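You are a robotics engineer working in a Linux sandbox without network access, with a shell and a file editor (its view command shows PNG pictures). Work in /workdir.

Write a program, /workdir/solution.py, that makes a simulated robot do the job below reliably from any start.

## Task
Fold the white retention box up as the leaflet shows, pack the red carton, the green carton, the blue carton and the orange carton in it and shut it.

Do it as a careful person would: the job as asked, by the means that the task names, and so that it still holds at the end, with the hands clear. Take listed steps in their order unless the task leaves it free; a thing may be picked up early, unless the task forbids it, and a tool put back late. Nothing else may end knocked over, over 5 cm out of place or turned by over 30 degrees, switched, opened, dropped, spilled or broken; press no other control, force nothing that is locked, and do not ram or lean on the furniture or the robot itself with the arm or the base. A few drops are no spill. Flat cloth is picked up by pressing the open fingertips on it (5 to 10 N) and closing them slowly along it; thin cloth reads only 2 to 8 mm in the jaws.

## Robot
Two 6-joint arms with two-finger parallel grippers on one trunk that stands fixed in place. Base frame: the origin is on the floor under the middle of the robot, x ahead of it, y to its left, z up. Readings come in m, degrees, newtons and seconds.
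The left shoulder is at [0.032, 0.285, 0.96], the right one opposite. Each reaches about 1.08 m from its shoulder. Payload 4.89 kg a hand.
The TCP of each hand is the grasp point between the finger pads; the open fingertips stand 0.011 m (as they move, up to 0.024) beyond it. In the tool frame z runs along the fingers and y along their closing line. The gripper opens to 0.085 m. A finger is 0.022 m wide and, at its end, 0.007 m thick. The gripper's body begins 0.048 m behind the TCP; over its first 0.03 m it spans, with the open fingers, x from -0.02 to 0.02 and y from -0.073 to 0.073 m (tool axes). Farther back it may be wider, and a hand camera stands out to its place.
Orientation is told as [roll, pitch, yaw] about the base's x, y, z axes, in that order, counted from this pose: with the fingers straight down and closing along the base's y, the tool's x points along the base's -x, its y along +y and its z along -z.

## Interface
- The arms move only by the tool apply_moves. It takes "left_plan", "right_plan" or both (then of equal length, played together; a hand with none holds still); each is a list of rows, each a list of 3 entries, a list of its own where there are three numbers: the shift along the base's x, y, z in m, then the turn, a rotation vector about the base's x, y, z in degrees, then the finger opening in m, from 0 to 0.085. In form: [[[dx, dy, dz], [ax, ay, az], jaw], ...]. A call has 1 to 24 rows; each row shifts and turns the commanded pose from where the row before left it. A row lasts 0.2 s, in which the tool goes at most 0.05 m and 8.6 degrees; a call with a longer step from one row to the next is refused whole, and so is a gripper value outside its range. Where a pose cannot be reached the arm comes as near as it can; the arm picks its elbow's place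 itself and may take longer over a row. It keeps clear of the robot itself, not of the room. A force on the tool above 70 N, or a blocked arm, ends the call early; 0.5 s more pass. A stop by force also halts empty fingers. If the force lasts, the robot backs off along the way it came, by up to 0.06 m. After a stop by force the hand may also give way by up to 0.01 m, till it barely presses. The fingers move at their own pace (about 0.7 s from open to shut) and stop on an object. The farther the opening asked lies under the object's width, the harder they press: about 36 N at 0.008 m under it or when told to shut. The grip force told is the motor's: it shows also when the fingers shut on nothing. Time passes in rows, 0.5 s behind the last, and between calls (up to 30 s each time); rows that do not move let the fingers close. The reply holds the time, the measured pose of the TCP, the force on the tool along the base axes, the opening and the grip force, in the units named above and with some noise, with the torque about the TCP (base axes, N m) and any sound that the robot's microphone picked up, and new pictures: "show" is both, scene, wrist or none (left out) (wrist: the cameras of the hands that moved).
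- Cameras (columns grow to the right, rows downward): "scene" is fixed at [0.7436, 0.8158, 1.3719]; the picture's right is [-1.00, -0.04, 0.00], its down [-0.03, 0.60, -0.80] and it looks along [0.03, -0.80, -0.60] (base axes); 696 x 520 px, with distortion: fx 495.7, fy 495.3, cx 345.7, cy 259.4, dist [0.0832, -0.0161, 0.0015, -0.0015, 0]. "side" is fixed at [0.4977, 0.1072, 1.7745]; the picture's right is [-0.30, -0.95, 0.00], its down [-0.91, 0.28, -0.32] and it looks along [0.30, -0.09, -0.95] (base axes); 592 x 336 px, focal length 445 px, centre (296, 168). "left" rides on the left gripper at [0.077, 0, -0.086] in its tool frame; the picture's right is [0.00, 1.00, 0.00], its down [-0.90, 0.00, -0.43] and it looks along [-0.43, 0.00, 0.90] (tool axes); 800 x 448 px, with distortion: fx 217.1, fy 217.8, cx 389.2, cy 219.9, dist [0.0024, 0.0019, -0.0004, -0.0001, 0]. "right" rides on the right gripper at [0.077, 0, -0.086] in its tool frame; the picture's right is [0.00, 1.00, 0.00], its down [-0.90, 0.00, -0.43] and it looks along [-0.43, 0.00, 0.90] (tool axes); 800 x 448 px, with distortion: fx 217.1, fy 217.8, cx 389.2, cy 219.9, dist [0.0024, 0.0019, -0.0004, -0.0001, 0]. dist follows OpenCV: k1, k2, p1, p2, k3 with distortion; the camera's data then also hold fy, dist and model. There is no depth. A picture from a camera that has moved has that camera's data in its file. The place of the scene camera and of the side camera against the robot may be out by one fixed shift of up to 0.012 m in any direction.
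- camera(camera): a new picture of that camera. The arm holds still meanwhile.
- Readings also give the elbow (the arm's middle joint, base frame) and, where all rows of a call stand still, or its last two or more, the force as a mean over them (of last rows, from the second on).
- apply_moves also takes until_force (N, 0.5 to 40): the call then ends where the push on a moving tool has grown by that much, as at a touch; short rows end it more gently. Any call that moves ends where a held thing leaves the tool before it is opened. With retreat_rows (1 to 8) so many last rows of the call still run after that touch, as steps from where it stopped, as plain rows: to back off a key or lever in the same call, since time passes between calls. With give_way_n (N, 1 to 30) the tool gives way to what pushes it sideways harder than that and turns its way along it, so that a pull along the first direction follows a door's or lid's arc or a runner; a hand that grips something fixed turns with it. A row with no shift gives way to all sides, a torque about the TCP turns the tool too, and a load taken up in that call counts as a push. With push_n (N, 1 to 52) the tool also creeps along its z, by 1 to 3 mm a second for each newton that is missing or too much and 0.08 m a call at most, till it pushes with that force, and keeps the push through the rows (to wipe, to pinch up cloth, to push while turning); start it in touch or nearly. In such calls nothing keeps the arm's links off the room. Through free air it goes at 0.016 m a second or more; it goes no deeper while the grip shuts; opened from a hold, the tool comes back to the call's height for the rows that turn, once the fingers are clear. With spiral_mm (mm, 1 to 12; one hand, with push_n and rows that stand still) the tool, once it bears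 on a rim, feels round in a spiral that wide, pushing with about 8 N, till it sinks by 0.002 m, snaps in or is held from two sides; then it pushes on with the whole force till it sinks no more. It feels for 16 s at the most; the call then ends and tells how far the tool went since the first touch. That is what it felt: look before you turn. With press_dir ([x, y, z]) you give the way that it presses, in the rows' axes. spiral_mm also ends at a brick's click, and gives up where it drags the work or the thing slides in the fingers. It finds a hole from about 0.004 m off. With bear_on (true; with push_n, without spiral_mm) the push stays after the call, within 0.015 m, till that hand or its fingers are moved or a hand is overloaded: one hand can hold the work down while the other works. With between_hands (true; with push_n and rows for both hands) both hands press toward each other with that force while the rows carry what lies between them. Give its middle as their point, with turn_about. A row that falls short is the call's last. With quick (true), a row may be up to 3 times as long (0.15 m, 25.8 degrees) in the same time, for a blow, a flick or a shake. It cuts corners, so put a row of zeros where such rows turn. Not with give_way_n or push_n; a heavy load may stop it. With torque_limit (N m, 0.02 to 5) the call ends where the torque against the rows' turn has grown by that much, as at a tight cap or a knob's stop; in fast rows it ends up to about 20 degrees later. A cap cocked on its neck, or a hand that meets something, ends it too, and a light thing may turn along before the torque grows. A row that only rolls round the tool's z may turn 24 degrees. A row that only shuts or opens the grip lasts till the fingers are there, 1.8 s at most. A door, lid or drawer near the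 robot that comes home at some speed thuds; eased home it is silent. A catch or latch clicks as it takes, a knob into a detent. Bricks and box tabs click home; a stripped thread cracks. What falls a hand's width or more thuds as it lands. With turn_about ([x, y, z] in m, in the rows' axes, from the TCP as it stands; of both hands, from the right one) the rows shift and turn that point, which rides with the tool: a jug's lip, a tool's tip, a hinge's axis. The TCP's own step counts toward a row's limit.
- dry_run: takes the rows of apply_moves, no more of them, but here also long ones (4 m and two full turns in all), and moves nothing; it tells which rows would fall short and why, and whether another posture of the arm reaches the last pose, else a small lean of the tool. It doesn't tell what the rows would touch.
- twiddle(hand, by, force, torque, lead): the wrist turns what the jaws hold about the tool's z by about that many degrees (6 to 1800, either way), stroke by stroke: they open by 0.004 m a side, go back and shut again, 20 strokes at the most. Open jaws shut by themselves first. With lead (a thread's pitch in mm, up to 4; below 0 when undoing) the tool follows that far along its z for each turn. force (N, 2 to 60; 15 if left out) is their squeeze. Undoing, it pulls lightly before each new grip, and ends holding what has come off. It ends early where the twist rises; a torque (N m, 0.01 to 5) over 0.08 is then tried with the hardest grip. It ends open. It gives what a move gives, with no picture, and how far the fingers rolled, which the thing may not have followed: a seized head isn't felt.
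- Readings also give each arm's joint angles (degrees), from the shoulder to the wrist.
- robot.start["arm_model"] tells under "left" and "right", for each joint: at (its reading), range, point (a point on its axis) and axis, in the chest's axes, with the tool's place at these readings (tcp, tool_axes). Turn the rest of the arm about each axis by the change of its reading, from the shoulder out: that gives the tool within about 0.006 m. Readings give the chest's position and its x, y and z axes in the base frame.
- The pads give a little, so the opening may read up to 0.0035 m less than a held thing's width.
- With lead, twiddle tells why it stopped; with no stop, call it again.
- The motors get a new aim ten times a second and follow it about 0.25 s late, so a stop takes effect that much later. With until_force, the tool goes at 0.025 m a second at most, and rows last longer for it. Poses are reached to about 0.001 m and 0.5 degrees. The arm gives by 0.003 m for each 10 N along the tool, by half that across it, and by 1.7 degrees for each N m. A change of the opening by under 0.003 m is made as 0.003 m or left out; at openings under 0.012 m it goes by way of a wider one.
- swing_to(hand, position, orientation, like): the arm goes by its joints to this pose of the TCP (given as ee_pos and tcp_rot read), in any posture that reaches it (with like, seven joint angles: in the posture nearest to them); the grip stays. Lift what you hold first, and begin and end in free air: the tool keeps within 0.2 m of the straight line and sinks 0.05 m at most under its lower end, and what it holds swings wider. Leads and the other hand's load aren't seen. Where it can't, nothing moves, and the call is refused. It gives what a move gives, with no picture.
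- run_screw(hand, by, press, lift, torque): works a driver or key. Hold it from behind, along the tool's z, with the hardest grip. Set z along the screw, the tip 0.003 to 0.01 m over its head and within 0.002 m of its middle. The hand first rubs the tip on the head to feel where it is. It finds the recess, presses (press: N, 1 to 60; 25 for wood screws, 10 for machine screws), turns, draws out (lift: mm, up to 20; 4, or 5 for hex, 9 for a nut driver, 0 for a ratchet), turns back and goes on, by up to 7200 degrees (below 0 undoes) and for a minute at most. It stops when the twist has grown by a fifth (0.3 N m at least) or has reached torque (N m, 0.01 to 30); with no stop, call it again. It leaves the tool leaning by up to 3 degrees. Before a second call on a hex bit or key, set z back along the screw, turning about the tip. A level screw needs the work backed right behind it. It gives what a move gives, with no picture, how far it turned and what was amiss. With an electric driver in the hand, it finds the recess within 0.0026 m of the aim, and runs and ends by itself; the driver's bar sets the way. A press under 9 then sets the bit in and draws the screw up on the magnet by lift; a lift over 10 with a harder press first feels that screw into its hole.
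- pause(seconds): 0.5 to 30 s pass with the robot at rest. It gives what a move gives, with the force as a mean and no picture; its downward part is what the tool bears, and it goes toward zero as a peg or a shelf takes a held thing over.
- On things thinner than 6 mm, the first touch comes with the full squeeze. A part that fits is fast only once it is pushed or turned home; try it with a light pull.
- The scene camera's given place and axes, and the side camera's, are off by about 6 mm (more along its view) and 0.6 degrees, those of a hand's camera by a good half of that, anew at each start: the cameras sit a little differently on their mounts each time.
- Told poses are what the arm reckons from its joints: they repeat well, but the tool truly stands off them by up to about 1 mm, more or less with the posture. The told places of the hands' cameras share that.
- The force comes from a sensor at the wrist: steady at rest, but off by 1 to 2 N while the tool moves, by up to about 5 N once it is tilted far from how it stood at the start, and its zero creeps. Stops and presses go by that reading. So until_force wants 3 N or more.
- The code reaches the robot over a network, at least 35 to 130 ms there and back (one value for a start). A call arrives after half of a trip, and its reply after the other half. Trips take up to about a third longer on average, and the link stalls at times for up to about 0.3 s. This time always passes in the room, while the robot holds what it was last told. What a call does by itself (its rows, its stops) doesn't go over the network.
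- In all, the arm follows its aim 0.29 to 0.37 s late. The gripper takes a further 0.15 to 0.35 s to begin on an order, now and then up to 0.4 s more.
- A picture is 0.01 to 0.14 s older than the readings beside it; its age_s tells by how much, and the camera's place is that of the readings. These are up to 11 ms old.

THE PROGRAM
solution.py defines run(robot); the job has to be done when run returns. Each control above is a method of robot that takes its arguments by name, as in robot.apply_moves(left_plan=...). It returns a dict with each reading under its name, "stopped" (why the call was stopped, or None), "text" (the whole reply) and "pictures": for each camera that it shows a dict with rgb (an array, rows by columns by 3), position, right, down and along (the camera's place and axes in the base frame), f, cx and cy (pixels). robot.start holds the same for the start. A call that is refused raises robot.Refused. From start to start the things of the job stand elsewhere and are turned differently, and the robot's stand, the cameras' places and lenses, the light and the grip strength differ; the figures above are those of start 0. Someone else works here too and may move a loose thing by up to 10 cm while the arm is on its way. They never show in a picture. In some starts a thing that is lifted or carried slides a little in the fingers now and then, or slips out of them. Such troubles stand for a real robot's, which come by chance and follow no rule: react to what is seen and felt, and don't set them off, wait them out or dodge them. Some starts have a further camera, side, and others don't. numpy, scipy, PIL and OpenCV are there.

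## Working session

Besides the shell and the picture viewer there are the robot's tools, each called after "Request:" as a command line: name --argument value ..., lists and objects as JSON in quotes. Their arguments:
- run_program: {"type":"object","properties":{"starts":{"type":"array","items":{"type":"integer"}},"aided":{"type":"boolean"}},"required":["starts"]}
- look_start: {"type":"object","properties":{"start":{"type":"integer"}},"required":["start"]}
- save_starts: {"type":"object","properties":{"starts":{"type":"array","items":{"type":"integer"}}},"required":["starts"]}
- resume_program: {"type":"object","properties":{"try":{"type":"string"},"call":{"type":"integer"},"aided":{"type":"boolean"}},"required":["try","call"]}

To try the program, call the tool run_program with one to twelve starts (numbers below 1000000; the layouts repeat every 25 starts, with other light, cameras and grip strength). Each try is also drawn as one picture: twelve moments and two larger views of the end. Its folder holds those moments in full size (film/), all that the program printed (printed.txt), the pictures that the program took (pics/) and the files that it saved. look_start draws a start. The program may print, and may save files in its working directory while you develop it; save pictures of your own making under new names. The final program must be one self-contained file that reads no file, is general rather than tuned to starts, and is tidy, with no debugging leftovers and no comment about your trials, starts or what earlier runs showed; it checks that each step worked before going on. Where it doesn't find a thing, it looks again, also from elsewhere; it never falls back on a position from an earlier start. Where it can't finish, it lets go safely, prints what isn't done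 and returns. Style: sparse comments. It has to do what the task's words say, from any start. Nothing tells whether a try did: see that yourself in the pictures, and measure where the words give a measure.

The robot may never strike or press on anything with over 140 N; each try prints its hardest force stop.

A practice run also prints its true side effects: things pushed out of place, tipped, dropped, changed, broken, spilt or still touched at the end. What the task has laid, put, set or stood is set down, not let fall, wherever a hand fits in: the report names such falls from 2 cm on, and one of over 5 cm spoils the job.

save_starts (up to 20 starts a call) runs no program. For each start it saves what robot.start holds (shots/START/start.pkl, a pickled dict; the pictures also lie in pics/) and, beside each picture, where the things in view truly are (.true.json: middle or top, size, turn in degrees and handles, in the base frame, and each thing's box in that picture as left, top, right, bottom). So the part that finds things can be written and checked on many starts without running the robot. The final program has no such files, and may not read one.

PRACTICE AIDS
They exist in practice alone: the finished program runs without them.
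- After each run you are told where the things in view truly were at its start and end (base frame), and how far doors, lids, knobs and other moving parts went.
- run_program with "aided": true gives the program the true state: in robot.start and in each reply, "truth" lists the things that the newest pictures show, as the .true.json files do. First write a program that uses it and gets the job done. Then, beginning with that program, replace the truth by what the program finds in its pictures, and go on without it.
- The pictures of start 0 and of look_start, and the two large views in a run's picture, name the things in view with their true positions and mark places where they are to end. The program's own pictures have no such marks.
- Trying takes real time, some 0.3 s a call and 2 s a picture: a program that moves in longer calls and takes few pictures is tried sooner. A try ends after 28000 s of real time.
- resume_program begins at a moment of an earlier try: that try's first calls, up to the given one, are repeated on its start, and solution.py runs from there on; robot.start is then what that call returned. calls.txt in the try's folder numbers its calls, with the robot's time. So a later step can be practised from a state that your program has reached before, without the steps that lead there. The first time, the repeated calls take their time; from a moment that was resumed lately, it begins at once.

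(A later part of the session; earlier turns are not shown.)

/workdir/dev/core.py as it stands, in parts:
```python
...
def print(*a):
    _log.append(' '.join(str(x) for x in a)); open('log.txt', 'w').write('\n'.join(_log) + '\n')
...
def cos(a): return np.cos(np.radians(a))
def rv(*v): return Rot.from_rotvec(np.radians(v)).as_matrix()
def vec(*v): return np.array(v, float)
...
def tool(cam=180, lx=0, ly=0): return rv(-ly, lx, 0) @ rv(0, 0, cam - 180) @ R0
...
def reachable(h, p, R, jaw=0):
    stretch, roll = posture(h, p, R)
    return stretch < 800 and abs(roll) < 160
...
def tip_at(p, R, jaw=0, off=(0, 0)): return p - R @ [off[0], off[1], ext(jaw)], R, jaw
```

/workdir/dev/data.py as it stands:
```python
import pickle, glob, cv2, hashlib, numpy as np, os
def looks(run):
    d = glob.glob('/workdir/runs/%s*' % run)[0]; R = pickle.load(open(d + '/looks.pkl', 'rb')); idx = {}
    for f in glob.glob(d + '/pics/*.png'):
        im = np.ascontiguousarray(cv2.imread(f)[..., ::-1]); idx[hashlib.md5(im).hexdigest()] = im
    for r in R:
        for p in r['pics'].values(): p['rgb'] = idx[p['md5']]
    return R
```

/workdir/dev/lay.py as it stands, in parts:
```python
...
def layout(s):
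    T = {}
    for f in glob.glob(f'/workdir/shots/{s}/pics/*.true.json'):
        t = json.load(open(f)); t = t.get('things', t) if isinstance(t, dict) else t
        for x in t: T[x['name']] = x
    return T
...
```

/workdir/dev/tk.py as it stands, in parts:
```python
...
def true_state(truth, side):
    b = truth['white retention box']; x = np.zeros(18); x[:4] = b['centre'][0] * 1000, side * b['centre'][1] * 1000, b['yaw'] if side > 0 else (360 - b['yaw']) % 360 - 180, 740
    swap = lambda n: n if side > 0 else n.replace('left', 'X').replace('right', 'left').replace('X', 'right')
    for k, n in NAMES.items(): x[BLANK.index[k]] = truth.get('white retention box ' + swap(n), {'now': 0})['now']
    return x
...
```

```bash
cd /workdir; cat dev/rep.py; cat runs/034_start0/log.txt | cut -c1-220
```

```text
"""My own rough stand-in for the robot and the blank, for checking motion geometry offline."""
import numpy as np, mujoco, cv2, sys, os
from scipy.spatial.transform import Rotation as Rot
from scipy.spatial import ConvexHull
import kin
R0 = np.diag([-1., 1., -1.]); T = 0.003; ZT = 0.74
def mir(P): return [(-x, y) for x, y in P]
def flip(P): return [(x, -y) for x, y in P]
def rect(x0, x1, y0, y1): return [(x0, y0), (x1, y0), (x1, y1), (x0, y1)]
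EAR = [(94.5, 73.2), (142.5, 73.2), (142.5, 112.5), (132.5, 132.4), (94.5, 132.4)]
WING = [(87, 136), (95.8, 138), (104.7, 143.7), (113.3, 153), (121.5, 165.3), (129.4, 181), (131.7, 190), (131.7, 248.5), (87, 266)]
PAN = {'base': (None, None, None, rect(-91.4, 91.4, -76.5, 76.5), 0),
       'right side': ('base', (91.4, 0), (0, -1), rect(91.4, 144.4, -73.2, 73.2), 146), 'left side': ('base', (-91.4, 0), (0, 1), rect(-144.4, -91.4, -73.2, 73.2), 146),
       'right back ear': ('right side', (118, 73.2), (1, 0), EAR, 48), 'left back ear': ('left side', (-118, 73.2), (1, 0), mir(EAR), 48),
       'right front ear': ('right side', (118, -73.2), (-1, 0), flip(EAR), 48), 'left front ear': ('left side', (-118, -73.2), (-1, 0), mir(flip(EAR)), 48),
       'front wall': ('base', (0, -76.5), (-1, 0), rect(-92, 92, -129.6, -76.5), 183), 'wall top': ('front wall', (0, -129.6), (-1, 0), rect(-88.5, 88.5, -136.4, -129.6), 177),
       'inner wall': ('wall top', (0, -136.4), (-1, 0), [(-88.3, -136.4), (88.3, -136.4), (85.5, -186.6), (-85.5, -186.6)], 176),
       'back wall': ('base', (0, 76.5), (1, 0), rect(-91.4, 91.4, 76.5, 129.7), 183), 'lid': ('back wall', (0, 129.7), (1, 0), rect(-87, 87, 129.7, 272.7), 174),
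       'right lid wing': ('lid', (87, 201), (0, -1), WING, 130), 'left lid wing': ('lid', (-87, 201), (0, 1), mir(WING), 130),
       'lid flap': ('lid', (0, 272.7), (1, 0), [(-82.5, 272.7), (82.5, 272.7), (70.7, 317.5), (-70.7, 317.5)], 165)}
COL = {'red': (.7, .1, .08), 'green': (.05, .45, .2), 'blue': (.08, .15, .6), 'orange': (.85, .35, .05)}
def s(v): return ' '.join('%.6g' % x for x in np.ravel(v))
class Refused(Exception): pass
class Sim:
    Refused = Refused
    def __init__(S, box=(0.749, -0.095, -2), cartons=None, edge=0.58, ela=16, ty=1.62, mu=0.6, mut=0.5, lock=True, hands=None, pics=False, init=None):
        S.edge = edge * 1000; S.ela = np.radians(ela); S.lock = lock; S.pics = pics; A = []; X = []; S.nm = 0
        def mesh(V): S.nm += 1; A.append(f'<mesh name="m{S.nm}" vertex="{s(V)}"/>'); return f'type="mesh" mesh="m{S.nm}"'
        def panel(n, o):
            par, pv, ax, P, L = PAN[n]; pv = np.array(pv or (0, 0)) / 1000; P = np.array(P) / 1000 - pv
            g = f'<geom name="{n}" {mesh([(x, y, z) for x, y in P for z in (-T / 2, T / 2)])} density="150" rgba=".85 .84 .8 1" friction="{mut}" contype="1" conaffinity="7"/>'
            kids = ''.join(panel(k, pv) for k in PAN if PAN[k][0] == n)
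            if par is None: return f'<body name="{n}" pos="{box[0]} {box[1]} {ZT + T / 2}" euler="0 0 {box[2]}"><freejoint name="base"/>{g}{kids}</body>'
            return f'<body name="{n}" pos="{s(pv - o)} 0"><joint name="{n}" axis="{s(ax)} 0" stiffness="{ty * L / 1000 / S.ela}" damping="{L * 1e-4}" armature="3e-5" range="-60 175"/>{g}{kids}</body>'
        def bar(a, b, w, t):
            a, b = np.array(a), np.array(b); d = (b - a) / np.linalg.norm(b - a) * t / 2; n = np.array([-d[1], d[0]])
            return mesh([(x, *p) for p in (a + n, a - n, b + n, b - n, a - d * .8, b + d * .8) for x in (-w, w)])
        EQ = []; AC = []; hands = hands or {'left': (0.54, 0.2, 1.04), 'right': (0.56, -0.3, 1.03)}
        for h, ct, ca in (('left', 2, 5), ('right', 4, 3)):
            G = f'rgba=".1 .1 .1 1" contype="{ct}" conaffinity="{ca}" friction="{mu}" priority="1"'; F = ''
            for k in (1, -1):
                F += f'''<body pos="0 {k * .0132} -.0775" gravcomp="1"><joint name="{h}{k}a" axis="{k} 0 0" armature="2e-3" damping=".3"/><geom name="{h} link{k}" {bar((0, 0), (k * .037, .044), .0195, .011)} {G} mass=".03"/>
<body pos="0 {k * .037} .044" gravcomp="1"><joint name="{h}{k}b" axis="{-k} 0 0" armature="1e-3"/><geom name="{h} pad{k}" type="box" size=".011 .0035 .01875" pos="0 {-k * .0042} .0258" {G.replace('.1 .1 .1', '.25 .25 .25')} mass=".03"/>
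<geom name="{h} foll{k}" {mesh([(x, k * y, z) for x in (-.0075, .0075) for y, z in ((-.004, -.005), (-.004, .03), (.001, .03), (.005, .008), (.023, -.003), (.02, -.012))])} {G} mass=".02"/></body></body>
<body pos="0 {k * .0306} -.0835" gravcomp="1"><joint name="{h}{k}c" axis="{k} 0 0" armature="1e-3"/><geom name="{h} drv{k}" {bar((0, 0), (k * .0315, -.0038), .0075, .011)} {G} mass=".01"/><geom name="{h} cpl{k}" {bar((k * .0315, -.0038), (k * .0376, .0435), .0135, .011)} {G} mass=".02"/></body>'''
                EQ += [f'<joint joint1="{h}{k}{j}" joint2="{h}1a" solref=".003 1" solimp=".99 .999 .001"/>' for j in 'abc' if (k, j) != (1, 'a')]
            p = s(hands[h])
            X.append(f'''<body name="{h}m" mocap="true" pos="{p}" quat="0 0 1 0"/><body name="{h}" pos="{p}" quat="0 0 1 0" gravcomp="1"><freejoint name="{h}"/><inertial pos="0 0 0" mass="2" diaginertia=".02 .02 .02"/>
<geom name="{h} body" type="cylinder" size=".0375 .028" pos="0 0 -.112" {G}/><geom name="{h} palm" type="box" size=".02 .03 .011" pos="0 0 -.075" {G}/><geom name="{h} wrist" type="cylinder" size=".041 .07" pos="0 0 -.21" {G}/>
<geom name="{h} cam" type="box" size=".014 .018 .014" pos=".084 0 -.101" euler="0 -25 0" {G}/><geom name="{h} stalk" type="box" size=".025 .005 .004" pos=".055 0 -.12" {G}/>{F}</body>''')
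            EQ.append(f'<weld body1="{h}m" body2="{h}" solref="-250 -12" solimp=".9 .9 .001" torquescale="1"/>')
            AC.append(f'<position name="{h}" joint="{h}1a" kp="120" forcerange="-4 4"/>')
        for j in ('front wall', 'wall top', 'inner wall'): EQ.append(f'<joint name="lock {j}" joint1="{j}" polycoef="1.5708 0 0 0 0" active="false" solref=".004 1" solimp=".99 .999 .001"/>')
        cartons = cartons or {'red': (0.802, 0.389, -116), 'green': (0.9, 0.381, 128), 'blue': (0.67, -0.389, -167), 'orange': (0.922, -0.333, 96)}
        for n, c in cartons.items(): X.append(f'<body name="{n}" pos="{c[0]} {c[1]} {ZT + .0105}" euler="0 0 {c[2]}"><freejoint/><geom name="{n}" type="box" size=".033 .018 .0105" mass=".02" rgba="{s(COL[n])} 1" friction="{mut}" contype="1" conaffinity="7"/></body>')
        B = panel('base', None); EX = ''
        xml = f'''<mujoco><compiler angle="degree"/><option timestep="0.001" cone="elliptic" impratio="30" noslip_iterations="2" integrator="implicitfast"/><default><geom solref=".003 1" solimp=".99 .998 .001"/></default><asset>{''.join(A)}</asset><worldbody>
<geom name="table" type="box" size=".4 1 .02" pos="{edge + .4} 0 {ZT - .02}" rgba=".36 .38 .38 1" friction="{mut}" contype="1" conaffinity="7"/>{B}{''.join(X)}</worldbody>
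<contact>{EX}<exclude body1="front wall" body2="inner wall"/></contact><equality>{''.join(EQ)}</equality><actuator>{''.join(AC)}</actuator></mujoco>'''
        m = S.m = mujoco.MjModel.from_xml_string(xml); d = S.d = mujoco.MjData(m); m.dof_armature[:3] = .15; m.dof_armature[3:6] = 1e-3; m.dof_armature[6:20] = 3e-4; mujoco.mj_setConst(m, d); mujoco.mj_forward(m, d)
        S.names = [m.joint(i + 1).name for i in range(14)]; S.ja = np.array([m.joint(n).qposadr[0] for n in S.names]); S.cartons = cartons; S.peak = np.zeros(14); S.len = np.array([PAN[n][4] for n in S.names]) / 146
        assert [m.joint(i + 1).name for i in range(14)] == S.names or print([m.joint(i + 1).name for i in range(14)])
        S.H = ('left', 'right'); S.aim = {h: S.pose(h) for h in S.H}; S.lag = {h: S.pose(h) for h in S.H}; S.jaw = {h: .085 for h in S.H}; S.jw = dict(S.jaw); S.bear = {h: None for h in S.H}
        S.own = np.array([0 if m.geom(g).name.startswith('left ') and m.geom(g).name not in PAN else 1 if m.geom(g).name.startswith('right ') and m.geom(g).name not in PAN else -1 for g in range(m.ngeom)])
        S.F = np.zeros((2, 3)); S.touch = {}; S.locked = False; S.frames = []; S.every = None; S.minq = {}; S.faces = None; S.calls = 0; S.fmax = 0; S.sound = None
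        for n, (peak, now) in (init or {}).items():
            for i, k in enumerate(S.names):
                if k.endswith(n): S.peak[i] = peak; d.qpos[S.ja[i]] = m.qpos_spring[S.ja[i]] = np.radians(now)
        S.run(0.2); S.start = S.read(None, 'both')
    def pose(S, h): b = S.d.body(h); return b.xpos.copy(), b.xmat.reshape(3, 3).copy()
    def width(S, h): return max(0., 2 * (.0055 + .0575 * np.sin(np.radians(40.06) - S.d.joint(h + '1a').qpos[0])))
    def run(S, t):
        m, d = S.m, S.d; f6 = np.zeros(6)
        for _ in range(round(t / .01)):
            for i, h in enumerate(S.H):
                p, R = S.aim[h]
                if S.bear[h] is not None:
                    n, F = S.bear[h]; p = p + n * np.clip((F + S.F[i] @ n) * .0015, -.02, .02) * .01; S.aim[h] = (p, R)
                q, Q = S.lag[h]; q = q + (p - q) * .09; Q = Rot.from_rotvec(Rot.from_matrix(R @ Q.T).as_rotvec() * .09).as_matrix() @ Q if abs(R - Q).max() > 1e-5 else Q; S.lag[h] = (q, Q)
                d.mocap_pos[i] = q; mujoco.mju_mat2Quat(d.mocap_quat[i], Q.ravel())
                S.jw[h] += np.clip(S.jaw[h] - S.jw[h], -.0012, .0012); w = S.jw[h] - (0.004 if S.jw[h] < .0005 else 0); d.ctrl[i] = np.radians(40.06) - np.arcsin((w / 2 - .0055) / .0575)
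            for _ in range(5):
                mujoco.mj_step(m, d, 2); q = d.qpos[S.ja]
            r = m.qpos_spring[S.ja]; S.peak = np.maximum(S.peak, np.degrees(q)); r = r + np.maximum(.65 * (q - .175) - r, 0) * .012 + np.minimum(q + .2 + np.maximum(r, 0) * 1.5 - r, 0) * .012; m.qpos_spring[S.ja] = r
            m.jnt_stiffness[1:15] = S.len * np.interp(S.peak, [0, 10, 20, 35, 60, 85, 104, 180], [1.2, 1.2, .85, .65, .4, .22, .15, .13])
            if S.lock and not S.locked and (abs(np.degrees(q[6:9]) - 90) < 12).all() and abs(np.degrees(q[6:9]).sum() - 270) < 9:
                S.locked = True; d.eq_active[-3:] = 1; S.sound = 'a click'
            F = np.zeros((2, 3))
            for c in range(d.ncon):
                k = d.contact[c]; a, b = S.own[k.geom1], S.own[k.geom2]
                if a < 0 and b < 0: continue
                mujoco.mj_contactForce(m, d, c, f6); f = k.frame.reshape(3, 3).T @ f6[:3]
                if a >= 0: F[a] -= f
                if b >= 0: F[b] += f
                n = (m.geom(k.geom1).name, m.geom(k.geom2).name)
                if f6[0] > .2 and not any('pad' in x for x in n): S.touch[n] = max(S.touch.get(n, (0,)), (round(float(f6[0]), 1), round(d.time, 1)))
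            S.F += (F - S.F) * .4; S.fmax = max(S.fmax, np.linalg.norm(S.F, axis=1).max())
            if S.every and round(d.time * 100) % round(S.every * 100) == 0: S.frames.append((d.time, d.geom_xpos.copy(), d.geom_xmat.copy()))
    def clear(S, poses):
        C = {}
        for h in S.H:
            p, R = poses[h]; q = kin.ik(h, p, R)
            if q is None or (q < kin.LO).any() or (q > kin.HI).any(): return -1, f'{h} joints {q}'
            P = kin.fk(h, q, True)[2]; L = lambda a, b, r: [(*(a + (b - a) * t), r) for t in np.linspace(0, 1, 6)]
            up = P[6] - R[:, 2] * .05; w1 = P[5] + (P[5] - P[6]) * .5; w0 = P[4] + (P[4] - P[5]) * .4
            C[h] = np.array(L(P[1], P[2], .06) + L(P[3], P[4], .045) + L(w0, P[5], .043) + L(w1, P[6], .043) + L(up, p - R[:, 2] * .15, .04))
            low = (C[h][:30, 2] - C[h][:30, 3] - ZT)[C[h][:30, 0] > .52]
            if len(low) and low.min() < .01: return -1, f'{h} arm at the table'
            S.minq[h] = min(S.minq.get(h, 99), q[2])
        a, b = C['left'], C['right']
        return (np.linalg.norm(a[:, None, :3] - b[None, :, :3], axis=2) - a[:, None, 3] - b[None, :, 3]).min(), 'arms meet'
    def apply_moves(S, left_plan=None, right_plan=None, show=None, until_force=None, push_n=None, press_dir=None, bear_on=False, **kw):
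        plans = {h: p for h, p in zip(S.H, (left_plan, right_plan)) if p}; stop = None; extra = {}; S.calls += 1
        n = len(next(iter(plans.values())))
        if not 1 <= n <= 24 or any(len(p) != n or any(np.linalg.norm(r[0]) > .05 or np.linalg.norm(r[1]) > (24 if np.linalg.norm(np.cross(r[1], S.pose(h)[1][:, 2])) < .3 else 8.6) or not 0 <= r[2] <= .085 for r in p) for h, p in plans.items()): raise Refused('rows')
        for h in S.H:
            if h in plans: S.bear[h] = None
        F0 = S.F.copy()
        if push_n:
            for h in plans: S.bear[h] = (np.array(press_dir, float) / np.linalg.norm(press_dir) if press_dir is not None else S.aim[h][1][:, 2].copy(), push_n)
            for _ in range(60):
                if all(-S.F[S.H.index(h)] @ S.bear[h][0] > push_n * .8 for h in plans): break
                S.run(.05)
        for i in range(n):
            nxt = {h: (S.aim[h][0] + plans[h][i][0], Rot.from_rotvec(np.radians(plans[h][i][1])).as_matrix() @ S.aim[h][1]) if h in plans else S.aim[h] for h in S.H}
            c, why = S.clear(nxt); S.gap = min(getattr(S, 'gap', 1), c)
            if c < 0.005: extra[next(iter(plans)) + ' hand out of reach, approached as far as the arm can'] = f'row {i + 1} {why} {c:.3f}'; break
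            k = max([10] + [int(np.linalg.norm(p[i][0]) / .025 / .02) for p in plans.values() if until_force])
            for h in plans: S.jaw[h] = plans[h][i][2]
            for _ in range(k):
                for h in plans: S.aim[h] = (S.aim[h][0] + np.array(plans[h][i][0]) / k, Rot.from_rotvec(np.radians(plans[h][i][1]) / k).as_matrix() @ S.aim[h][1])
                S.run(.02)
                for h in plans:
                    j = S.H.index(h)
                    S.over = getattr(S, 'over', 0) * .7 + (np.linalg.norm(S.F[j]) > 70)
                    if S.over > 1.6: stop = f'stopped in row {i + 1} ({h} hand): the force on the tool passed its limit'
                    if until_force and np.linalg.norm(S.F[j] - F0[j]) > until_force: stop = f'stopped in row {i + 1} ({h} hand): the force on the tool changed by as much as was asked'
                if stop: break
            if np.linalg.norm(S.pose('left')[0] - S.pose('right')[0]) < .25:
                g = min((round(mujoco.mj_geomDistance(S.m, S.d, a, b, .05, None) or 1, 4), S.m.geom(a).name, S.m.geom(b).name, round(S.d.time)) for a in np.flatnonzero(S.own == 0) for b in np.flatnonzero(S.own == 1))
                S.hgap = min(getattr(S, 'hgap', (1,)), g)
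            if stop:
                for h in plans: S.aim[h] = S.lag[h] = S.pose(h)
                break
            if all(not np.any(p[i][0]) and not np.any(p[i][1]) for p in plans.values()):
                for _ in range(16):
                    if all(abs(S.jaw[h] - S.jw[h]) < 1e-6 for h in plans): break
                    S.run(.1)
        S.run(.6)
        if not bear_on:
            for h in plans: S.bear[h] = None
        o = S.read(stop, show, plans); o.update(extra); S.run(.15); return o
    def pause(S, seconds): S.run(seconds); return S.read(None)
    def camera(S, camera): o = S.read(None); o['pictures'] = {camera: S.picture(camera)} if S.pics else {camera: None}; return o
< truncated lines 155-178 >
...aid[g]]; V = m.mesh_vert[a:a + m.mesh_vertnum[m.geom_dataid[g]]].astype(float)
                elif t == 6: V = np.array([(x, y, w) for x in (-1, 1) for y in (-1, 1) for w in (-1, 1)]) * z
                else: V = np.array([(z[0] * np.cos(a), z[0] * np.sin(a), w * z[1]) for a in np.arange(12) * np.pi / 6 for w in (-1, 1)])
                for e in np.unique(ConvexHull(V).equations.round(3), axis=0):
                    P = V[abs(V @ e[:3] + e[3] - (V @ e[:3] + e[3]).max()) < 3e-4]
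                    if len(P) < 3: continue
                    u = P[0] - P.mean(0); v = np.cross(e[:3], u); S.faces.append((g, P[np.argsort(np.arctan2((P - P.mean(0)) @ v, (P - P.mean(0)) @ u))], e[:3]))
        xp, xm = state or (S.d.geom_xpos, S.d.geom_xmat); W, H = size; img = np.full((H, W, 3), 150, np.uint8); zb = np.zeros((H, W), np.float32); C = np.array([c['right'], c['down'], c['along']])
        for g, P, n in S.faces:
            if m.geom(g).name in skip: continue
            R = xm[g].reshape(3, 3); X = (P @ R.T + xp[g] - c['position']) @ C.T; nw = R @ n; nc = C @ nw; d0 = nc @ X[0]
            if d0 >= -1e-6 or X[:, 2].max() < .02: continue
            if X[:, 2].min() < .02:
                Y = []
                for a, b in zip(X, np.roll(X, -1, 0)):
                    if a[2] >= .02: Y.append(a)
                    if (a[2] >= .02) != (b[2] >= .02): Y.append(a + (b - a) * (.02 - a[2]) / (b[2] - a[2]))
                X = np.array(Y)
            uv = X[:, :2] / X[:, 2:] * c['f'] + [c['cx'], c['cy']]; a = np.clip(uv.min(0).astype(int) - 1, 0, size); b = np.clip(uv.max(0).astype(int) + 2, 0, size)
            if (b <= a).any(): continue
            u, v = np.arange(a[0], b[0], dtype='f4')[None], np.arange(a[1], b[1], dtype='f4')[:, None]; k = np.ones((b[1] - a[1], b[0] - a[0]), bool)
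            for p, q in zip(uv, np.roll(uv, -1, 0)): k &= (q[0] - p[0]) * (v - p[1]) - (q[1] - p[1]) * (u - p[0]) <= 0
            iz = (nc[0] * (u - c['cx']) / c['f'] + nc[1] * (v - c['cy']) / c['f'] + nc[2]) / d0; Z = zb[a[1]:b[1], a[0]:b[0]]; k &= iz > Z; Z[k] = iz[k]
            col = m.geom_rgba[g, :3] * (.62 + .3 * nw @ [.45, .25, .85]); img[a[1]:b[1], a[0]:b[0]][k] = np.clip(col * 255 + (25 * nw @ [.3, .6, .7] + 15 if S.own[g] >= 0 else 0), 0, 255)
        return img
    def film(S, path, eye, at, times, cols=4, size=(480, 360), f=520):
        ims = []
        for t in times:
            tt, xp, xm = min(S.frames, key=lambda a: abs(a[0] - t)); im = S.render(look(eye, at, f, size), size, (xp, xm)); cv2.putText(im, '%.1f' % tt, (4, 16), 0, .5, (255, 255, 0)); ims.append(im)
        while len(ims) % cols: ims.append(ims[0] * 0)
        cv2.imwrite(path, np.vstack([np.hstack(ims[i:i + cols]) for i in range(0, len(ims), cols)])[..., ::-1])
def look(eye, at, f, size):
    z = np.subtract(at, eye); z /= np.linalg.norm(z); x = np.cross(z, [0, 0, 1]); x /= np.linalg.norm(x)
    return dict(position=np.array(eye, float), right=x, down=np.cross(z, x), along=z, f=f, cx=size[0] / 2, cy=size[1] / 2)
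def play(files, **kw):
    S = Sim(**kw); S.every = 0.2; ns = {}; exec(compile(''.join(open(f).read() for f in files), 'prog', 'exec'), ns); S.ns = ns
    return S, ns
look survey t=4 tip [-263.9  245.2  235.7] F [-0.2 -0.1 -0.1] o [-0.2  0.6 -0.1]  box [758. -28. 741.] -41.0 0
edge 572.9998868928062 34.936703 1.1945351
edge 576.0816316331693 42.91302 1.4099182
green {'name': 'green carton', 'centre': [0.845, 0.325, 0.75], 'size': [0.066, 0.036, 0.021], 'yaw': -139.0, 'tilt': 0, 'foot_top_z': [0.74, 0.761]}
grasp green left 0 0
grip 35.3 t=11 tip [-165.4  323.3    7.2] F [-0.3 -0.3  0.8] o [ 0.3  0.1 -0.3]  box [758. -28. 741.] -41.0 0
put 35.3 t=16 tip [-329.6  373.6    7.5] F [-0.1  0.1  0.9] o [-0.5  0.5 -0.3]  box [758. -28. 741.] -41.0 0
green {'name': 'green carton', 'centre': [0.754, 0.471, 0.75], 'size': [0.066, 0.036, 0.021], 'yaw': -139.0, 'tilt': 0, 'foot_top_z': [0.74, 0.761]}
look place t=25 tip [ -0.6 159.9 128.9] F [-0.2 -0.2  0.1] o [-0.2 -0.1 -0.3]  box [758. -28. 741.] -41.0 0
press t=28 tip [  0.3 160.3   3.5] F [-1.3 -1.3  6.6] o [ 0.2 -1.1  8.6]  box [758. -28. 741.] -41.0 0
drag t=35 tip [  0.4 160.    3.3] F [ 2.7 -0.6  9.9] o [4.9 0.  6.8]  box [649. -19. 742.] -13.0 0
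look place t=38 tip [-78.8 146.4 131.1] F [-0.4 -0.5  0.1] o [ 0.9  0.6 -0.9]  box [648. -19. 742.] -13.0 0
press t=41 tip [  0.4 159.    3.3] F [-2.7  0.1  9.5] o [-1.3 -1.5 10.4]  box [648. -19. 741.] -13.0 0
drag t=44 tip [  2.1 159.    3.5] F [2.8 0.3 7.1] o [-1.9  0.3  7.3]  box [638. -21. 741.] -6.0 0
look place t=47 tip [-27.6 159.1 130.5] F [ 0.  -0.3 -0.6] o [ 0.3  0.7 -1. ]  box [638. -21. 742.] -5.0 0
press t=50 tip [ -0.4 160.    3.4] F [-1.5  0.1  8.4] o [-0.9 -0.2  8.5]  box [638. -21. 741.] -5.0 0
drag t=52 tip [  1.5 159.9   3.3] F [3.7 0.5 7.4] o [-0.2  0.1  7.1]  box [634. -19. 741.] -3.0 0
look place t=55 tip [-13.6 158.6 129.7] F [-0.2  0.1 -0.1] o [ 1.4  0.3 -0.3]  box [634. -19. 742.] -3.0 0
press t=58 tip [ -0.4 159.8   3.4] F [-1.7  0.   7.8] o [-1.4 -0.1  8.2]  box [634. -19. 741.] -3.0 0
drag t=60 tip [  1.2 160.    3.6] F [3.1 0.4 7.6] o [-1.7  1.9  7.2]  box [632. -20. 741.] -1.0 0
look place t=63 tip [ -5.6 159.5 130.2] F [-0.3 -0.4  0.1] o [ 0.1  1.2 -0.8]  box [632. -20. 742.] -1.0 0
look calibrate t=67 tip [  0.  160.1 110.1] F [-0.9 -0.6  1. ] o [-0.1  0.4  0.1]  box [632. -20. 742.] -1.0 0
look calibrate t=69 tip [ 40.4 170.2 149.8] F [-0.4 -0.   0.2] o [-0.2  0.6  0. ]  box [632. -20. 742.] -1.0 0
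tilted t=80 tip [-79.3 -22.2 134.9] F [-0.   0.6 -2.8] o [-4.4  1.6 24.6] FW=1 LS=6 RS=40 BW=13 RLW=6 RBE=1 box [654. -21. 801.] 0.0 40
look tilt t=88 tip [-6.3 31.  89.8] F [-0.2 -0.2  0.5] o [ 1.   0.5 -1.4] FW=1 LS=1 RS=16 RLW=1 RBE=1 box [639. -21. 741.] 0.0 0
look hold t=91 tip [ 0.  30.   6.9] F [-8.7  1.2 32.1] o [ 1.2  0.3 -1.2] FW=1 LS=1 RS=16 RLW=1 RBE=1 box [639. -21. 741.] 0.0 0
side t=98 tip [-64.9 -24.   20.5] F [-8.1  1.  17.5] o [-2.8  1.  34.7] LFE=-42 LS=151 LBE=-42 RS=16 RLW=1 RBE=1 box [641. -21. 741.] 0.0 0
look near side t=105 tip [ 0.2 29.9  7. ] F [-4.5  1.  35.7] o [ 0.4 -0.4 -0.4] LFE=-34 LS=89 LBE=-34 RS=16 RLW=1 RBE=1 box [641. -21. 741.] 0.0 0
side t=114 tip [ 66.5 -24.7  20.8] F [11.1  0.3 16. ] o [-3.7  0.8 35.4] LFE=-34 LS=89 RFE=-43 LBE=-34 RS=152 RLW=1 RBE=-43 box [641. -21. 741.] 0.0 0
look far side t=122 tip [ 0.2 29.8  7. ] F [-4.   1.1 35.8] o [ 0.4  0.2 -0.1] LFE=-34 LS=89 RFE=-37 LBE=-34 RS=90 RLW=1 RBE=-37 box [641. -21. 741.] 0.0 0
fork 6.7 t=127 tip [-112.1 -104.8   33.3] F [ 0.  -0.5  0.3] o [-4.   0.5 35.9] LFE=-34 LS=89 RFE=-37 LBE=-34 RS=90 RLW=1 RBE=-37 box [641. -21. 741.] 0.0 0
ear t=134 tip [-69.3 -41.2  32.9] F [ 1.3 -0.5  0. ] o [-4.8  0.8 35.9] LFE=144 LS=87 RFE=-37 LBE=-34 RS=90 RLW=1 RBE=-37 box [641. -22. 741.] 0.0 0
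look ear t=147 tip [ 0.3 30.8  7.1] F [-3.7  0.8 35.9] o [ 0.1  0.6 -0.2] LFE=83 LS=84 RFE=-37 LBE=-34 RS=90 RLW=1 RBE=-37 box [641. -22. 741.] 0.0 0
fork 6.1 t=152 tip [ 114.4 -105.6   33.3] F [ 0.8 -0.3  0.8] o [-3.4  0.8 35.6] LFE=83 LS=84 RFE=-36 LBE=-34 RS=90 RLW=1 RBE=-37 box [641. -22. 741.] 0.0 0
ear t=158 tip [ 69.7 -40.7  32.9] F [-0.4  1.6  0.2] o [-3.3  0.3 35.6] LFE=83 LS=84 RFE=143 LBE=-34 RS=88 RLW=1 RBE=-37 box [641. -22. 741.] 0.0 0
look ear t=171 tip [ 0.6 30.7  7.1] F [-2.8  0.3 35.4] o [ 0.6  0.2 -0.6] LFE=83 LS=84 RFE=83 LBE=-34 RS=85 RLW=1 RBE=-37 box [641. -22. 741.] 0.0 0
look unhold t=174 tip [ -3.  149.7  94. ] F [-0.4  0.2  0.3] o [ 0.5 -0.2 -0.3] LFE=83 LS=84 RFE=83 LBE=-34 RS=85 RLW=1 RBE=-37 box [641. -21. 741.] 0.0 0
look hold F t=180 tip [ -3.5 149.3  94.5] F [ 0.1 -0.2  0.5] o [-6.4 -1.6 32. ] LFE=83 LS=84 RFE=83 LBE=-34 RS=85 RLW=1 RBE=-37 box [641. -21. 741.] 0.0 0
fork 6.3 t=184 tip [114.7 105.3  33. ] F [-0.5  0.3  0.3] o [-6.4 -1.7 35.1] LFE=83 LS=84 RFE=83 LBE=-34 RS=85 RLW=1 RBE=-31 box [641. -21. 741.] 0.0 0
ear t=190 tip [69.9 40.9 32.9] F [-0.4  0.4  0. ] o [-6.3 -1.4 34.6] LFE=83 LS=84 RFE=83 LBE=-34 RS=87 RLW=1 RBE=143 box [642. -21. 741.] 0.0 0
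look ear t=204 tip [53.7 72.5 90.3] F [-0.3  0.1  0.2] o [-5.7  2.3 34.3] LFE=83 LS=84 RFE=83 LBE=-34 RS=85 RLW=1 RBE=83 box [641. -20. 741.] 1.0 0
fork 6.1 t=209 tip [-113.4  105.3   32.2] F [-0.1 -1.9  0.9] o [-5.   2.2 34.1] LFE=83 LS=86 RFE=83 LBE=-29 RS=85 RLW=1 RBE=83 box [641. -20. 741.] 1.0 0
ear t=215 tip [-69.7  40.6  32.8] F [-1.1  1.6 -1.1] o [-4.8  2.1 33.9] LFE=83 LS=89 RFE=83 LBE=145 RS=85 RLW=1 RBE=83 box [641. -20. 741.] 1.0 0
look ear t=228 tip [-52.7  75.   90.8] F [ 0.1  0.4 -0.1] o [-3.7  1.8 33.7] LFE=83 LS=85 RFE=83 LBE=84 RS=85 RLW=1 RBE=83 box [641. -20. 741.] 1.0 0
look place t=234 tip [  0.4 160.  130. ] F [-0.2 -0.1 -0.4] o [ 0.8 -0.  -0.2] LFE=83 LS=85 RFE=83 LBE=84 RS=85 RLW=1 RBE=83 box [641. -20. 741.] 1.0 0
press t=237 tip [ -0.3 160.2   3.3] F [-1.5  0.9  6.3] o [-2.4  0.5  9.7] LFE=83 LS=85 RFE=83 LBE=84 RS=85 RLW=1 RBE=83 box [641. -20. 741.] 1.0 0
drag t=240 tip [  0.5 160.4   3.4] F [2.4 1.4 8.2] o [4.6 0.3 7. ] LFE=83 LS=85 RFE=83 LBE=84 RS=85 RLW=1 RBE=83 box [632. -20. 742.] 1.0 0
look place t=242 tip [  1.2 160.  129.9] F [-0.6 -0.1  0.3] o [ 0.7  0.8 -0.4] LFE=83 LS=85 RFE=83 LBE=84 RS=85 RLW=1 RBE=83 box [631. -20. 742.] 1.0 0
look hold L t=248 tip [26.7 17.8  6. ] F [-8.6  2.4 32. ] o [ 0.8  0.9 -0.8] LFE=83 LS=85 RFE=83 LBE=84 RS=85 RLW=1 RBE=83 box [632. -20. 741.] 1.0 0
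lifted t=254 tip [-77.6 -88.1  70.3] F [ 1.7 -1.4 -1. ] o [-8.1  2.2 36.3] IW=3 WT=4 LFE=90 FW=90 LS=84 RFE=90 LBE=84 RS=84 RLW=1 RBE=83 box [632. -20. 741.] 1.0 0
look lift t=260 tip [27.7 17.8  6. ] F [-7.8  1.9 36.2] o [ 1.7  0.9 -1. ] IW=1 WT=1 LFE=83 FW=48 LS=84 RFE=83 LBE=84 RS=84 RLW=1 RBE=83 box [632. -20. 741.] 1.0 0
wall up t=265 tip [-30.2 -83.1  93. ] F [ 1.1 -0.5  0.5] o [-6.  -0.3 33.7] IW=3 WT=4 LFE=89 FW=86 LS=84 RFE=89 LBE=84 RS=83 RLW=1 RBE=83 box [633. -20. 741.] 1.0 0
top over t=270 tip [-28.9 -58.1  58.8] F [ -0.8 -11.5  20.2] o [-6.   2.3 35.2] IW=28 WT=58 LFE=99 FW=91 LS=84 RFE=99 LBE=84 RS=84 RLW=1 RBE=83 box [633. -20. 741.] 1.0 0
down t=275 tip [-31.9 -35.9  23.1] F [1.3 2.2 3.5] o [-6.3  2.4 35.7] IW=60 WT=82 LFE=89 FW=88 LS=88 RFE=89 LBE=84 RS=88 RLW=1 RBE=83 box [633. -20. 741.] 0.0 0
look sweep t=280 tip [27.  18.4  6.2] F [-3.7 -0.9 35.2] o [1.3 0.5 0. ] IW=31 WT=44 LFE=86 FW=52 LS=88 RFE=86 LBE=84 RS=88 RLW=1 RBE=83 box [633. -20. 741.] 0.0 0
wall t=284 tip [-30.  -43.7  65. ] F [-0.1 -2.1  0.7] o [-4.1  1.4 35.5] IW=31 WT=44 LFE=90 FW=88 LS=88 RFE=90 LBE=84 RS=88 RLW=1 RBE=83 box [633. -20. 741.] 0.0 0
tuck 62.8 t=285 tip [-29.9 -52.1  54.3] F [ 2.4 -1.2  1.3] o [-4.2  1.4 35.4] IW=31 WT=44 LFE=90 FW=89 LS=88 RFE=90 LBE=84 RS=88 RLW=1 RBE=83 box [633. -20. 741.] 0.0 0
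tuck 60.1 t=287 tip [-30.1 -52.1  45.9] F [ 0.  -0.3  1.2] o [-4.   1.4 35.1] IW=36 WT=54 LFE=90 FW=89 LS=88 RFE=90 LBE=84 RS=88 RLW=1 RBE=83 box [633. -20. 741.] 0.0 0
tuck 56.1 t=288 tip [-29.5 -52.5  38.8] F [ 2.5 -0.5  1.5] o [-4.   1.3 35.4] IW=40 WT=61 LFE=90 FW=89 LS=88 RFE=90 LBE=84 RS=88 RLW=1 RBE=83 box [633. -20. 741.] 0.0 0
tuck 50.8 t=290 tip [-30.5 -54.   32.7] F [ 1.2 -2.8  1.8] o [-4.   1.9 35.6] IW=46 WT=67 LFE=90 FW=89 LS=88 RFE=90 LBE=84 RS=88 RLW=1 RBE=83 box [633. -20. 741.] 0.0 0
  (left the tool) stopped in row 2 (right hand): the held thing left the tool; the commanded pose is now the measured one
tuck 44.3 t=293 tip [-29.6 -56.8  28.1] F [ 2.1 -0.5  1.2] o [-3.8  1.9 35.1] IW=50 WT=74 LFE=90 FW=89 LS=88 RFE=90 LBE=84 RS=88 RLW=1 RBE=83 box [633. -20. 741.] 0.0 0
tuck 35.3 t=294 tip [-30.1 -60.7  24.5] F [ 2.5 -0.3  3.6] o [-3.4  1.3 35.1] IW=56 WT=81 LFE=91 FW=90 LS=89 RFE=90 LBE=84 RS=89 RLW=1 RBE=83 box [633. -20. 741.] 0.0 0
tuck 26.5 t=295 tip [-30.  -65.6  22.8] F [ 0.9 -2.1  5.5] o [-3.6  2.  35.1] IW=62 WT=90 LFE=90 FW=89 LS=89 RFE=90 LBE=84 RS=89 RLW=1 RBE=83 box [633. -20. 741.] 0.0 0
tuck 22.9 t=297 tip [-30.2 -67.   17.6] F [ 0.1 -2.1  9.8] o [-3.1  1.9 35. ] IW=64 WT=96 LFE=90 FW=90 LS=90 RFE=90 LBE=84 RS=90 RLW=1 RBE=83 box [633. -20. 741.] 0.0 0
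pinch 9.7 t=300 tip [-30.  -73.6  19.5] F [-1.2 -3.3  1.6] o [-3.2  1.9 35.3] IW=110 WT=71 LFE=90 FW=90 LS=90 RFE=90 LBE=84 RS=90 RLW=1 RBE=83 box [633. -20. 741.] 0.0 0
pinch 9.2 t=302 tip [-29.9 -73.5  19.5] F [-2.4 -4.3  6.4] o [-3.   1.8 34.9] IW=109 WT=71 LFE=90 FW=90 LS=90 RFE=90 LBE=84 RS=90 RLW=1 RBE=83 box [633. -20. 741.] 0.0 0
look tucked t=307 tip [27.6 18.5  6.3] F [-3.   1.4 35.1] o [-0.5  0.1 -0.7] IW=104 WT=75 LFE=90 FW=90 LS=90 RFE=90 LBE=84 RS=90 RLW=1 RBE=83 box [633. -20. 741.] 0.0 0
  note ['heard: click, click']
seated t=310 tip [-10.8 -71.5  54.6] F [-9.5  0.4 38.7] o [-0.5  1.3 33.2] IW=86 WT=94 LFE=90 FW=90 LS=90 RFE=90 LBE=84 RS=90 RLW=1 RBE=83 box [634. -20. 741.] 0.0 0
look front t=312 tip [ -2.2 150.8  94.5] F [0.2 0.4 0.2] o [ 0.3  0.5 -0.3] IW=86 WT=94 LFE=90 FW=90 LS=90 RFE=90 LBE=84 RS=90 RLW=1 RBE=83 box [633. -20. 741.] 0.0 0
look hold back t=318 tip [ -4.2 150.4  94.5] F [-0.3  0.   0.6] o [-8.5 -2.3 31.9] IW=86 WT=94 LFE=90 FW=90 LS=90 RFE=90 LBE=84 RS=90 RLW=1 RBE=83 box [634. -20. 741.] 0.0 0
lifted t=329 tip [-70.2  77.2 196.9] F [-2.3  1.4 -0.9] o [-7.6 -2.1 34.6] IW=86 WT=94 LFE=90 FW=90 LS=90 RFE=90 LBE=84 RS=90 LF=2 RLW=1 RBE=84 box [634. -20. 741.] 0.0 0
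look lift t=334 tip [-106.4  255.8  109.4] F [-2.   0.7 -1.4] o [-6.6  0.2 35.6] IW=86 WT=94 LFE=90 FW=90 LS=90 RFE=90 LBE=84 RS=90 LF=2 RLW=1 RBE=83 box [635. -19. 741.] 0.0 0
look back t=336 tip [-171.2  280.   200.3] F [-1.2  0.2 -0.1] o [-6.4  0.1 36.1] IW=86 WT=94 LFE=90 FW=90 LS=90 RFE=90 LBE=84 RS=90 LF=2 BW=5 RLW=1 RBE=83 box [636. -19. 741.] 0.0 0
fork 6.7 t=341 tip [-120.4  235.3   15.1] F [-2.6  0.5  1. ] o [-3.8  0.5 35.1] IW=86 WT=94 LFE=90 FW=90 LS=90 RFE=90 LBE=84 RS=90 LF=2 BW=5 RLW=1 RBE=83 box [636. -19. 741.] 0.0 0
wing t=346 tip [-77.6 232.9  46.9] F [-2.3 -0.2  1.4] o [-3.3  0.9 35. ] IW=86 WT=94 LFE=90 FW=90 LS=90 RFE=90 LBE=84 RS=90 L=38 LF=1 BW=5 RLW=1 RBE=83 box [636. -20. 741.] 0.0 0
look wing fork t=356 tip [-103.8  342.5   53.5] F [-1.8  0.   0.6] o [-3.9  0.  34.9] IW=86 WT=94 LFE=90 FW=90 LS=90 RFE=90 LBE=84 RS=90 L=38 LF=1 BW=5 RLW=1 RBE=83 box [636. -20. 741.] 0.0 0
STOP stopped in row 6 (left hand): the force on the tool passed its limit at 70 N (the readings t=358 tip [ -8.1 351.   47.2] F [-3.2  0.9  3.2] o [-2.1 -0.9  5.3] IW=86 WT=93 LFE=90 FW=90 LS=90 RFE=90 LBE=84 RS=90 L=38 
                                                                         ~~~~~~~~~^^^
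  File "solution.py", line 255, in lid_parts
    wing_fork(b, -1); wing_fork(b, 1); flap_fork(b); wing_press(b, -1); wing_press(b, 1)
                      ~~~~~~~~~^^^^^^
  File "solution.py", line 230, in wing_fork
    b.go({L: [W(0, 70, 215)]}, still=2); b.go({L: [W(0, 70), W(0, 6)]}, still=2); b.rep('fork %.1f' % b.width(L))
    ~~~~^^^^^^^^^^^^^^^^^^^^^^^^^^^^^^^
  File "solution.py", line 85, in go
    s.rep('STOP ' + why[:90], h); raise Halt
                                  ^^^^^^^^^^
<run_path>.Halt
```

View /workdir/start0/pics/000_scene.png

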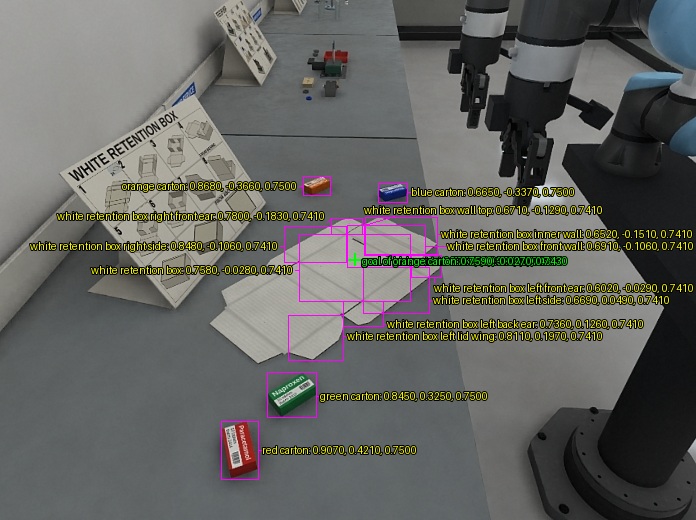

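```bash
cd /workdir/dev; cp fold.py old/fold_drag.py; cat > g6.py <<'E'
from tk import *
from lay import layout
for s in range(25):
    T = layout(s); side = 1 if cos(T['white retention box']['yaw']) > 0 else -1; x = true_state(T, side); c = vec(x[0], x[1], TABLE); B = rv(0, 0, x[2]); out = []
    for far in (F, L):
        row = []
        for h, p in ((F, vec(99.5 + 12, -152, 0)), (L, vec(139, 149, 0))):
            sx = 1 if h == far else -1; p = p * [sx, 1, 1]
            lean = next((l for l in (0, 6, 12, 18, 24, 30, 36, 42) if all(reachable(h, *tip_at(c + B @ (p + z * UP), B @ tool(180, -l))) for z in (0, 80))), 99)
            row.append((lean, (c + B @ p)[:2].round().astype(int).tolist()))
        out.append(row)
    print(s, side, x[:3], 'farF', out[0], 'farL', out[1])
E
python g6.py
```

```text
0 1 [758. -28. -41.] farF [(0, [742, -216]), (0, [751, 176])] farL [(0, [574, -70]), (24, [961, -7])]
1 -1 [748. -36.  -1.] farF [(0, [857, -190]), (0, [612, 115])] farL [(0, [634, -186]), (0, [890, 111])]
2 -1 [802. -11.  25.] farF [(18, [967, -102]), (0, [613, 65])] farL [(0, [765, -196]), (0, [865, 183])]
3 -1 [774.  23. -26.] farF [(0, [808, -162]), (0, [714, 218])] farL [(0, [607, -65]), (18, [964, 96])]
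4 -1 [729. -30.  -8.] farF [(0, [818, -196]), (0, [612, 137])] farL [(0, [597, -165]), (0, [887, 98])]
5 -1 [828.  82.  29.] farF [(36, [999, 3]), (0, [634, 145])] farL [(0, [804, -105]), (0, [877, 280])]
6 -1 [796. -30. -21.] farF [(0, [846, -212]), (0, [720, 159])] farL [(0, [637, -132]), (24, [979, 59])]
7 -1 [802. -25.   6.] farF [(6, [929, -165]), (0, [648, 109])] farL [(0, [707, -188]), (6, [925, 138])]
8 1 [825. -90.  38.] farF [(24, [1006, -141]), (0, [624, -58])] farL [(0, [831, -278]), (0, [843, 113])]
9 -1 [752. -78.   7.] farF [(0, [881, -215]), (0, [596, 53])] farL [(0, [660, -242]), (0, [872, 87])]
10 -1 [787. 100.  34.] farF [(30, [964, 36]), (0, [588, 146])] farL [(0, [780, -88]), (0, [819, 301])]
11 1 [826. -98.  -6.] farF [(0, [921, -261]), (0, [703, 65])] farL [(0, [699, -238]), (24, [980, 36])]
12 1 [760. -68.   4.] farF [(0, [882, -212]), (0, [611, 71])] farL [(0, [659, -227]), (0, [888, 90])]
13 -1 [807.  -2.  20.] farF [(12, [964, -107]), (0, [625, 90])] farL [(0, [754, -183]), (0, [887, 186])]
14 -1 [844.  39.   4.] farF [(18, [966, -105]), (0, [695, 178])] farL [(0, [743, -120]), (12, [972, 197])]
15 -1 [ 735. -136.  -10.] farF [(0, [818, -305]), (0, [624, 35])] farL [(0, [599, -266]), (12, [898, -13])]
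16 -1 [731.  -2. -10.] farF [(0, [814, -171]), (0, [620, 169])] farL [(0, [595, -132]), (0, [894, 121])]
17 -1 [806.  -6.  16.] farF [(12, [955, -121]), (0, [631, 99])] farL [(0, [741, -183]), (0, [899, 176])]
18 1 [815. -72.  30.] farF [(18, [988, -148]), (0, [620, -12])] farL [(0, [794, -259]), (0, [861, 127])]
19 1 [749. -95.  -2.] farF [(0, [855, -251]), (0, [615, 59])] farL [(0, [632, -243]), (6, [893, 49])]
20 -1 [829.  16.   6.] farF [(12, [956, -124]), (0, [675, 150])] farL [(0, [734, -147]), (6, [952, 179])]
21 1 [ 812. -219.  -13.] farF [(0, [886, -392]), (0, [710, -43])] farL [(0, [669, -342]), (99, [981, -105])]
22 -1 [767. -15.  21.] farF [(6, [926, -117]), (0, [584, 74])] farL [(0, [717, -197]), (0, [843, 174])]
23 1 [831. -15.  19.] farF [(18, [986, -122]), (0, [651, 81])] farL [(0, [775, -195]), (0, [914, 171])]
24 -1 [756.  29.  26.] farF [(12, [923, -59]), (0, [566, 102])] farL [(0, [722, -156]), (0, [816, 224])]
```

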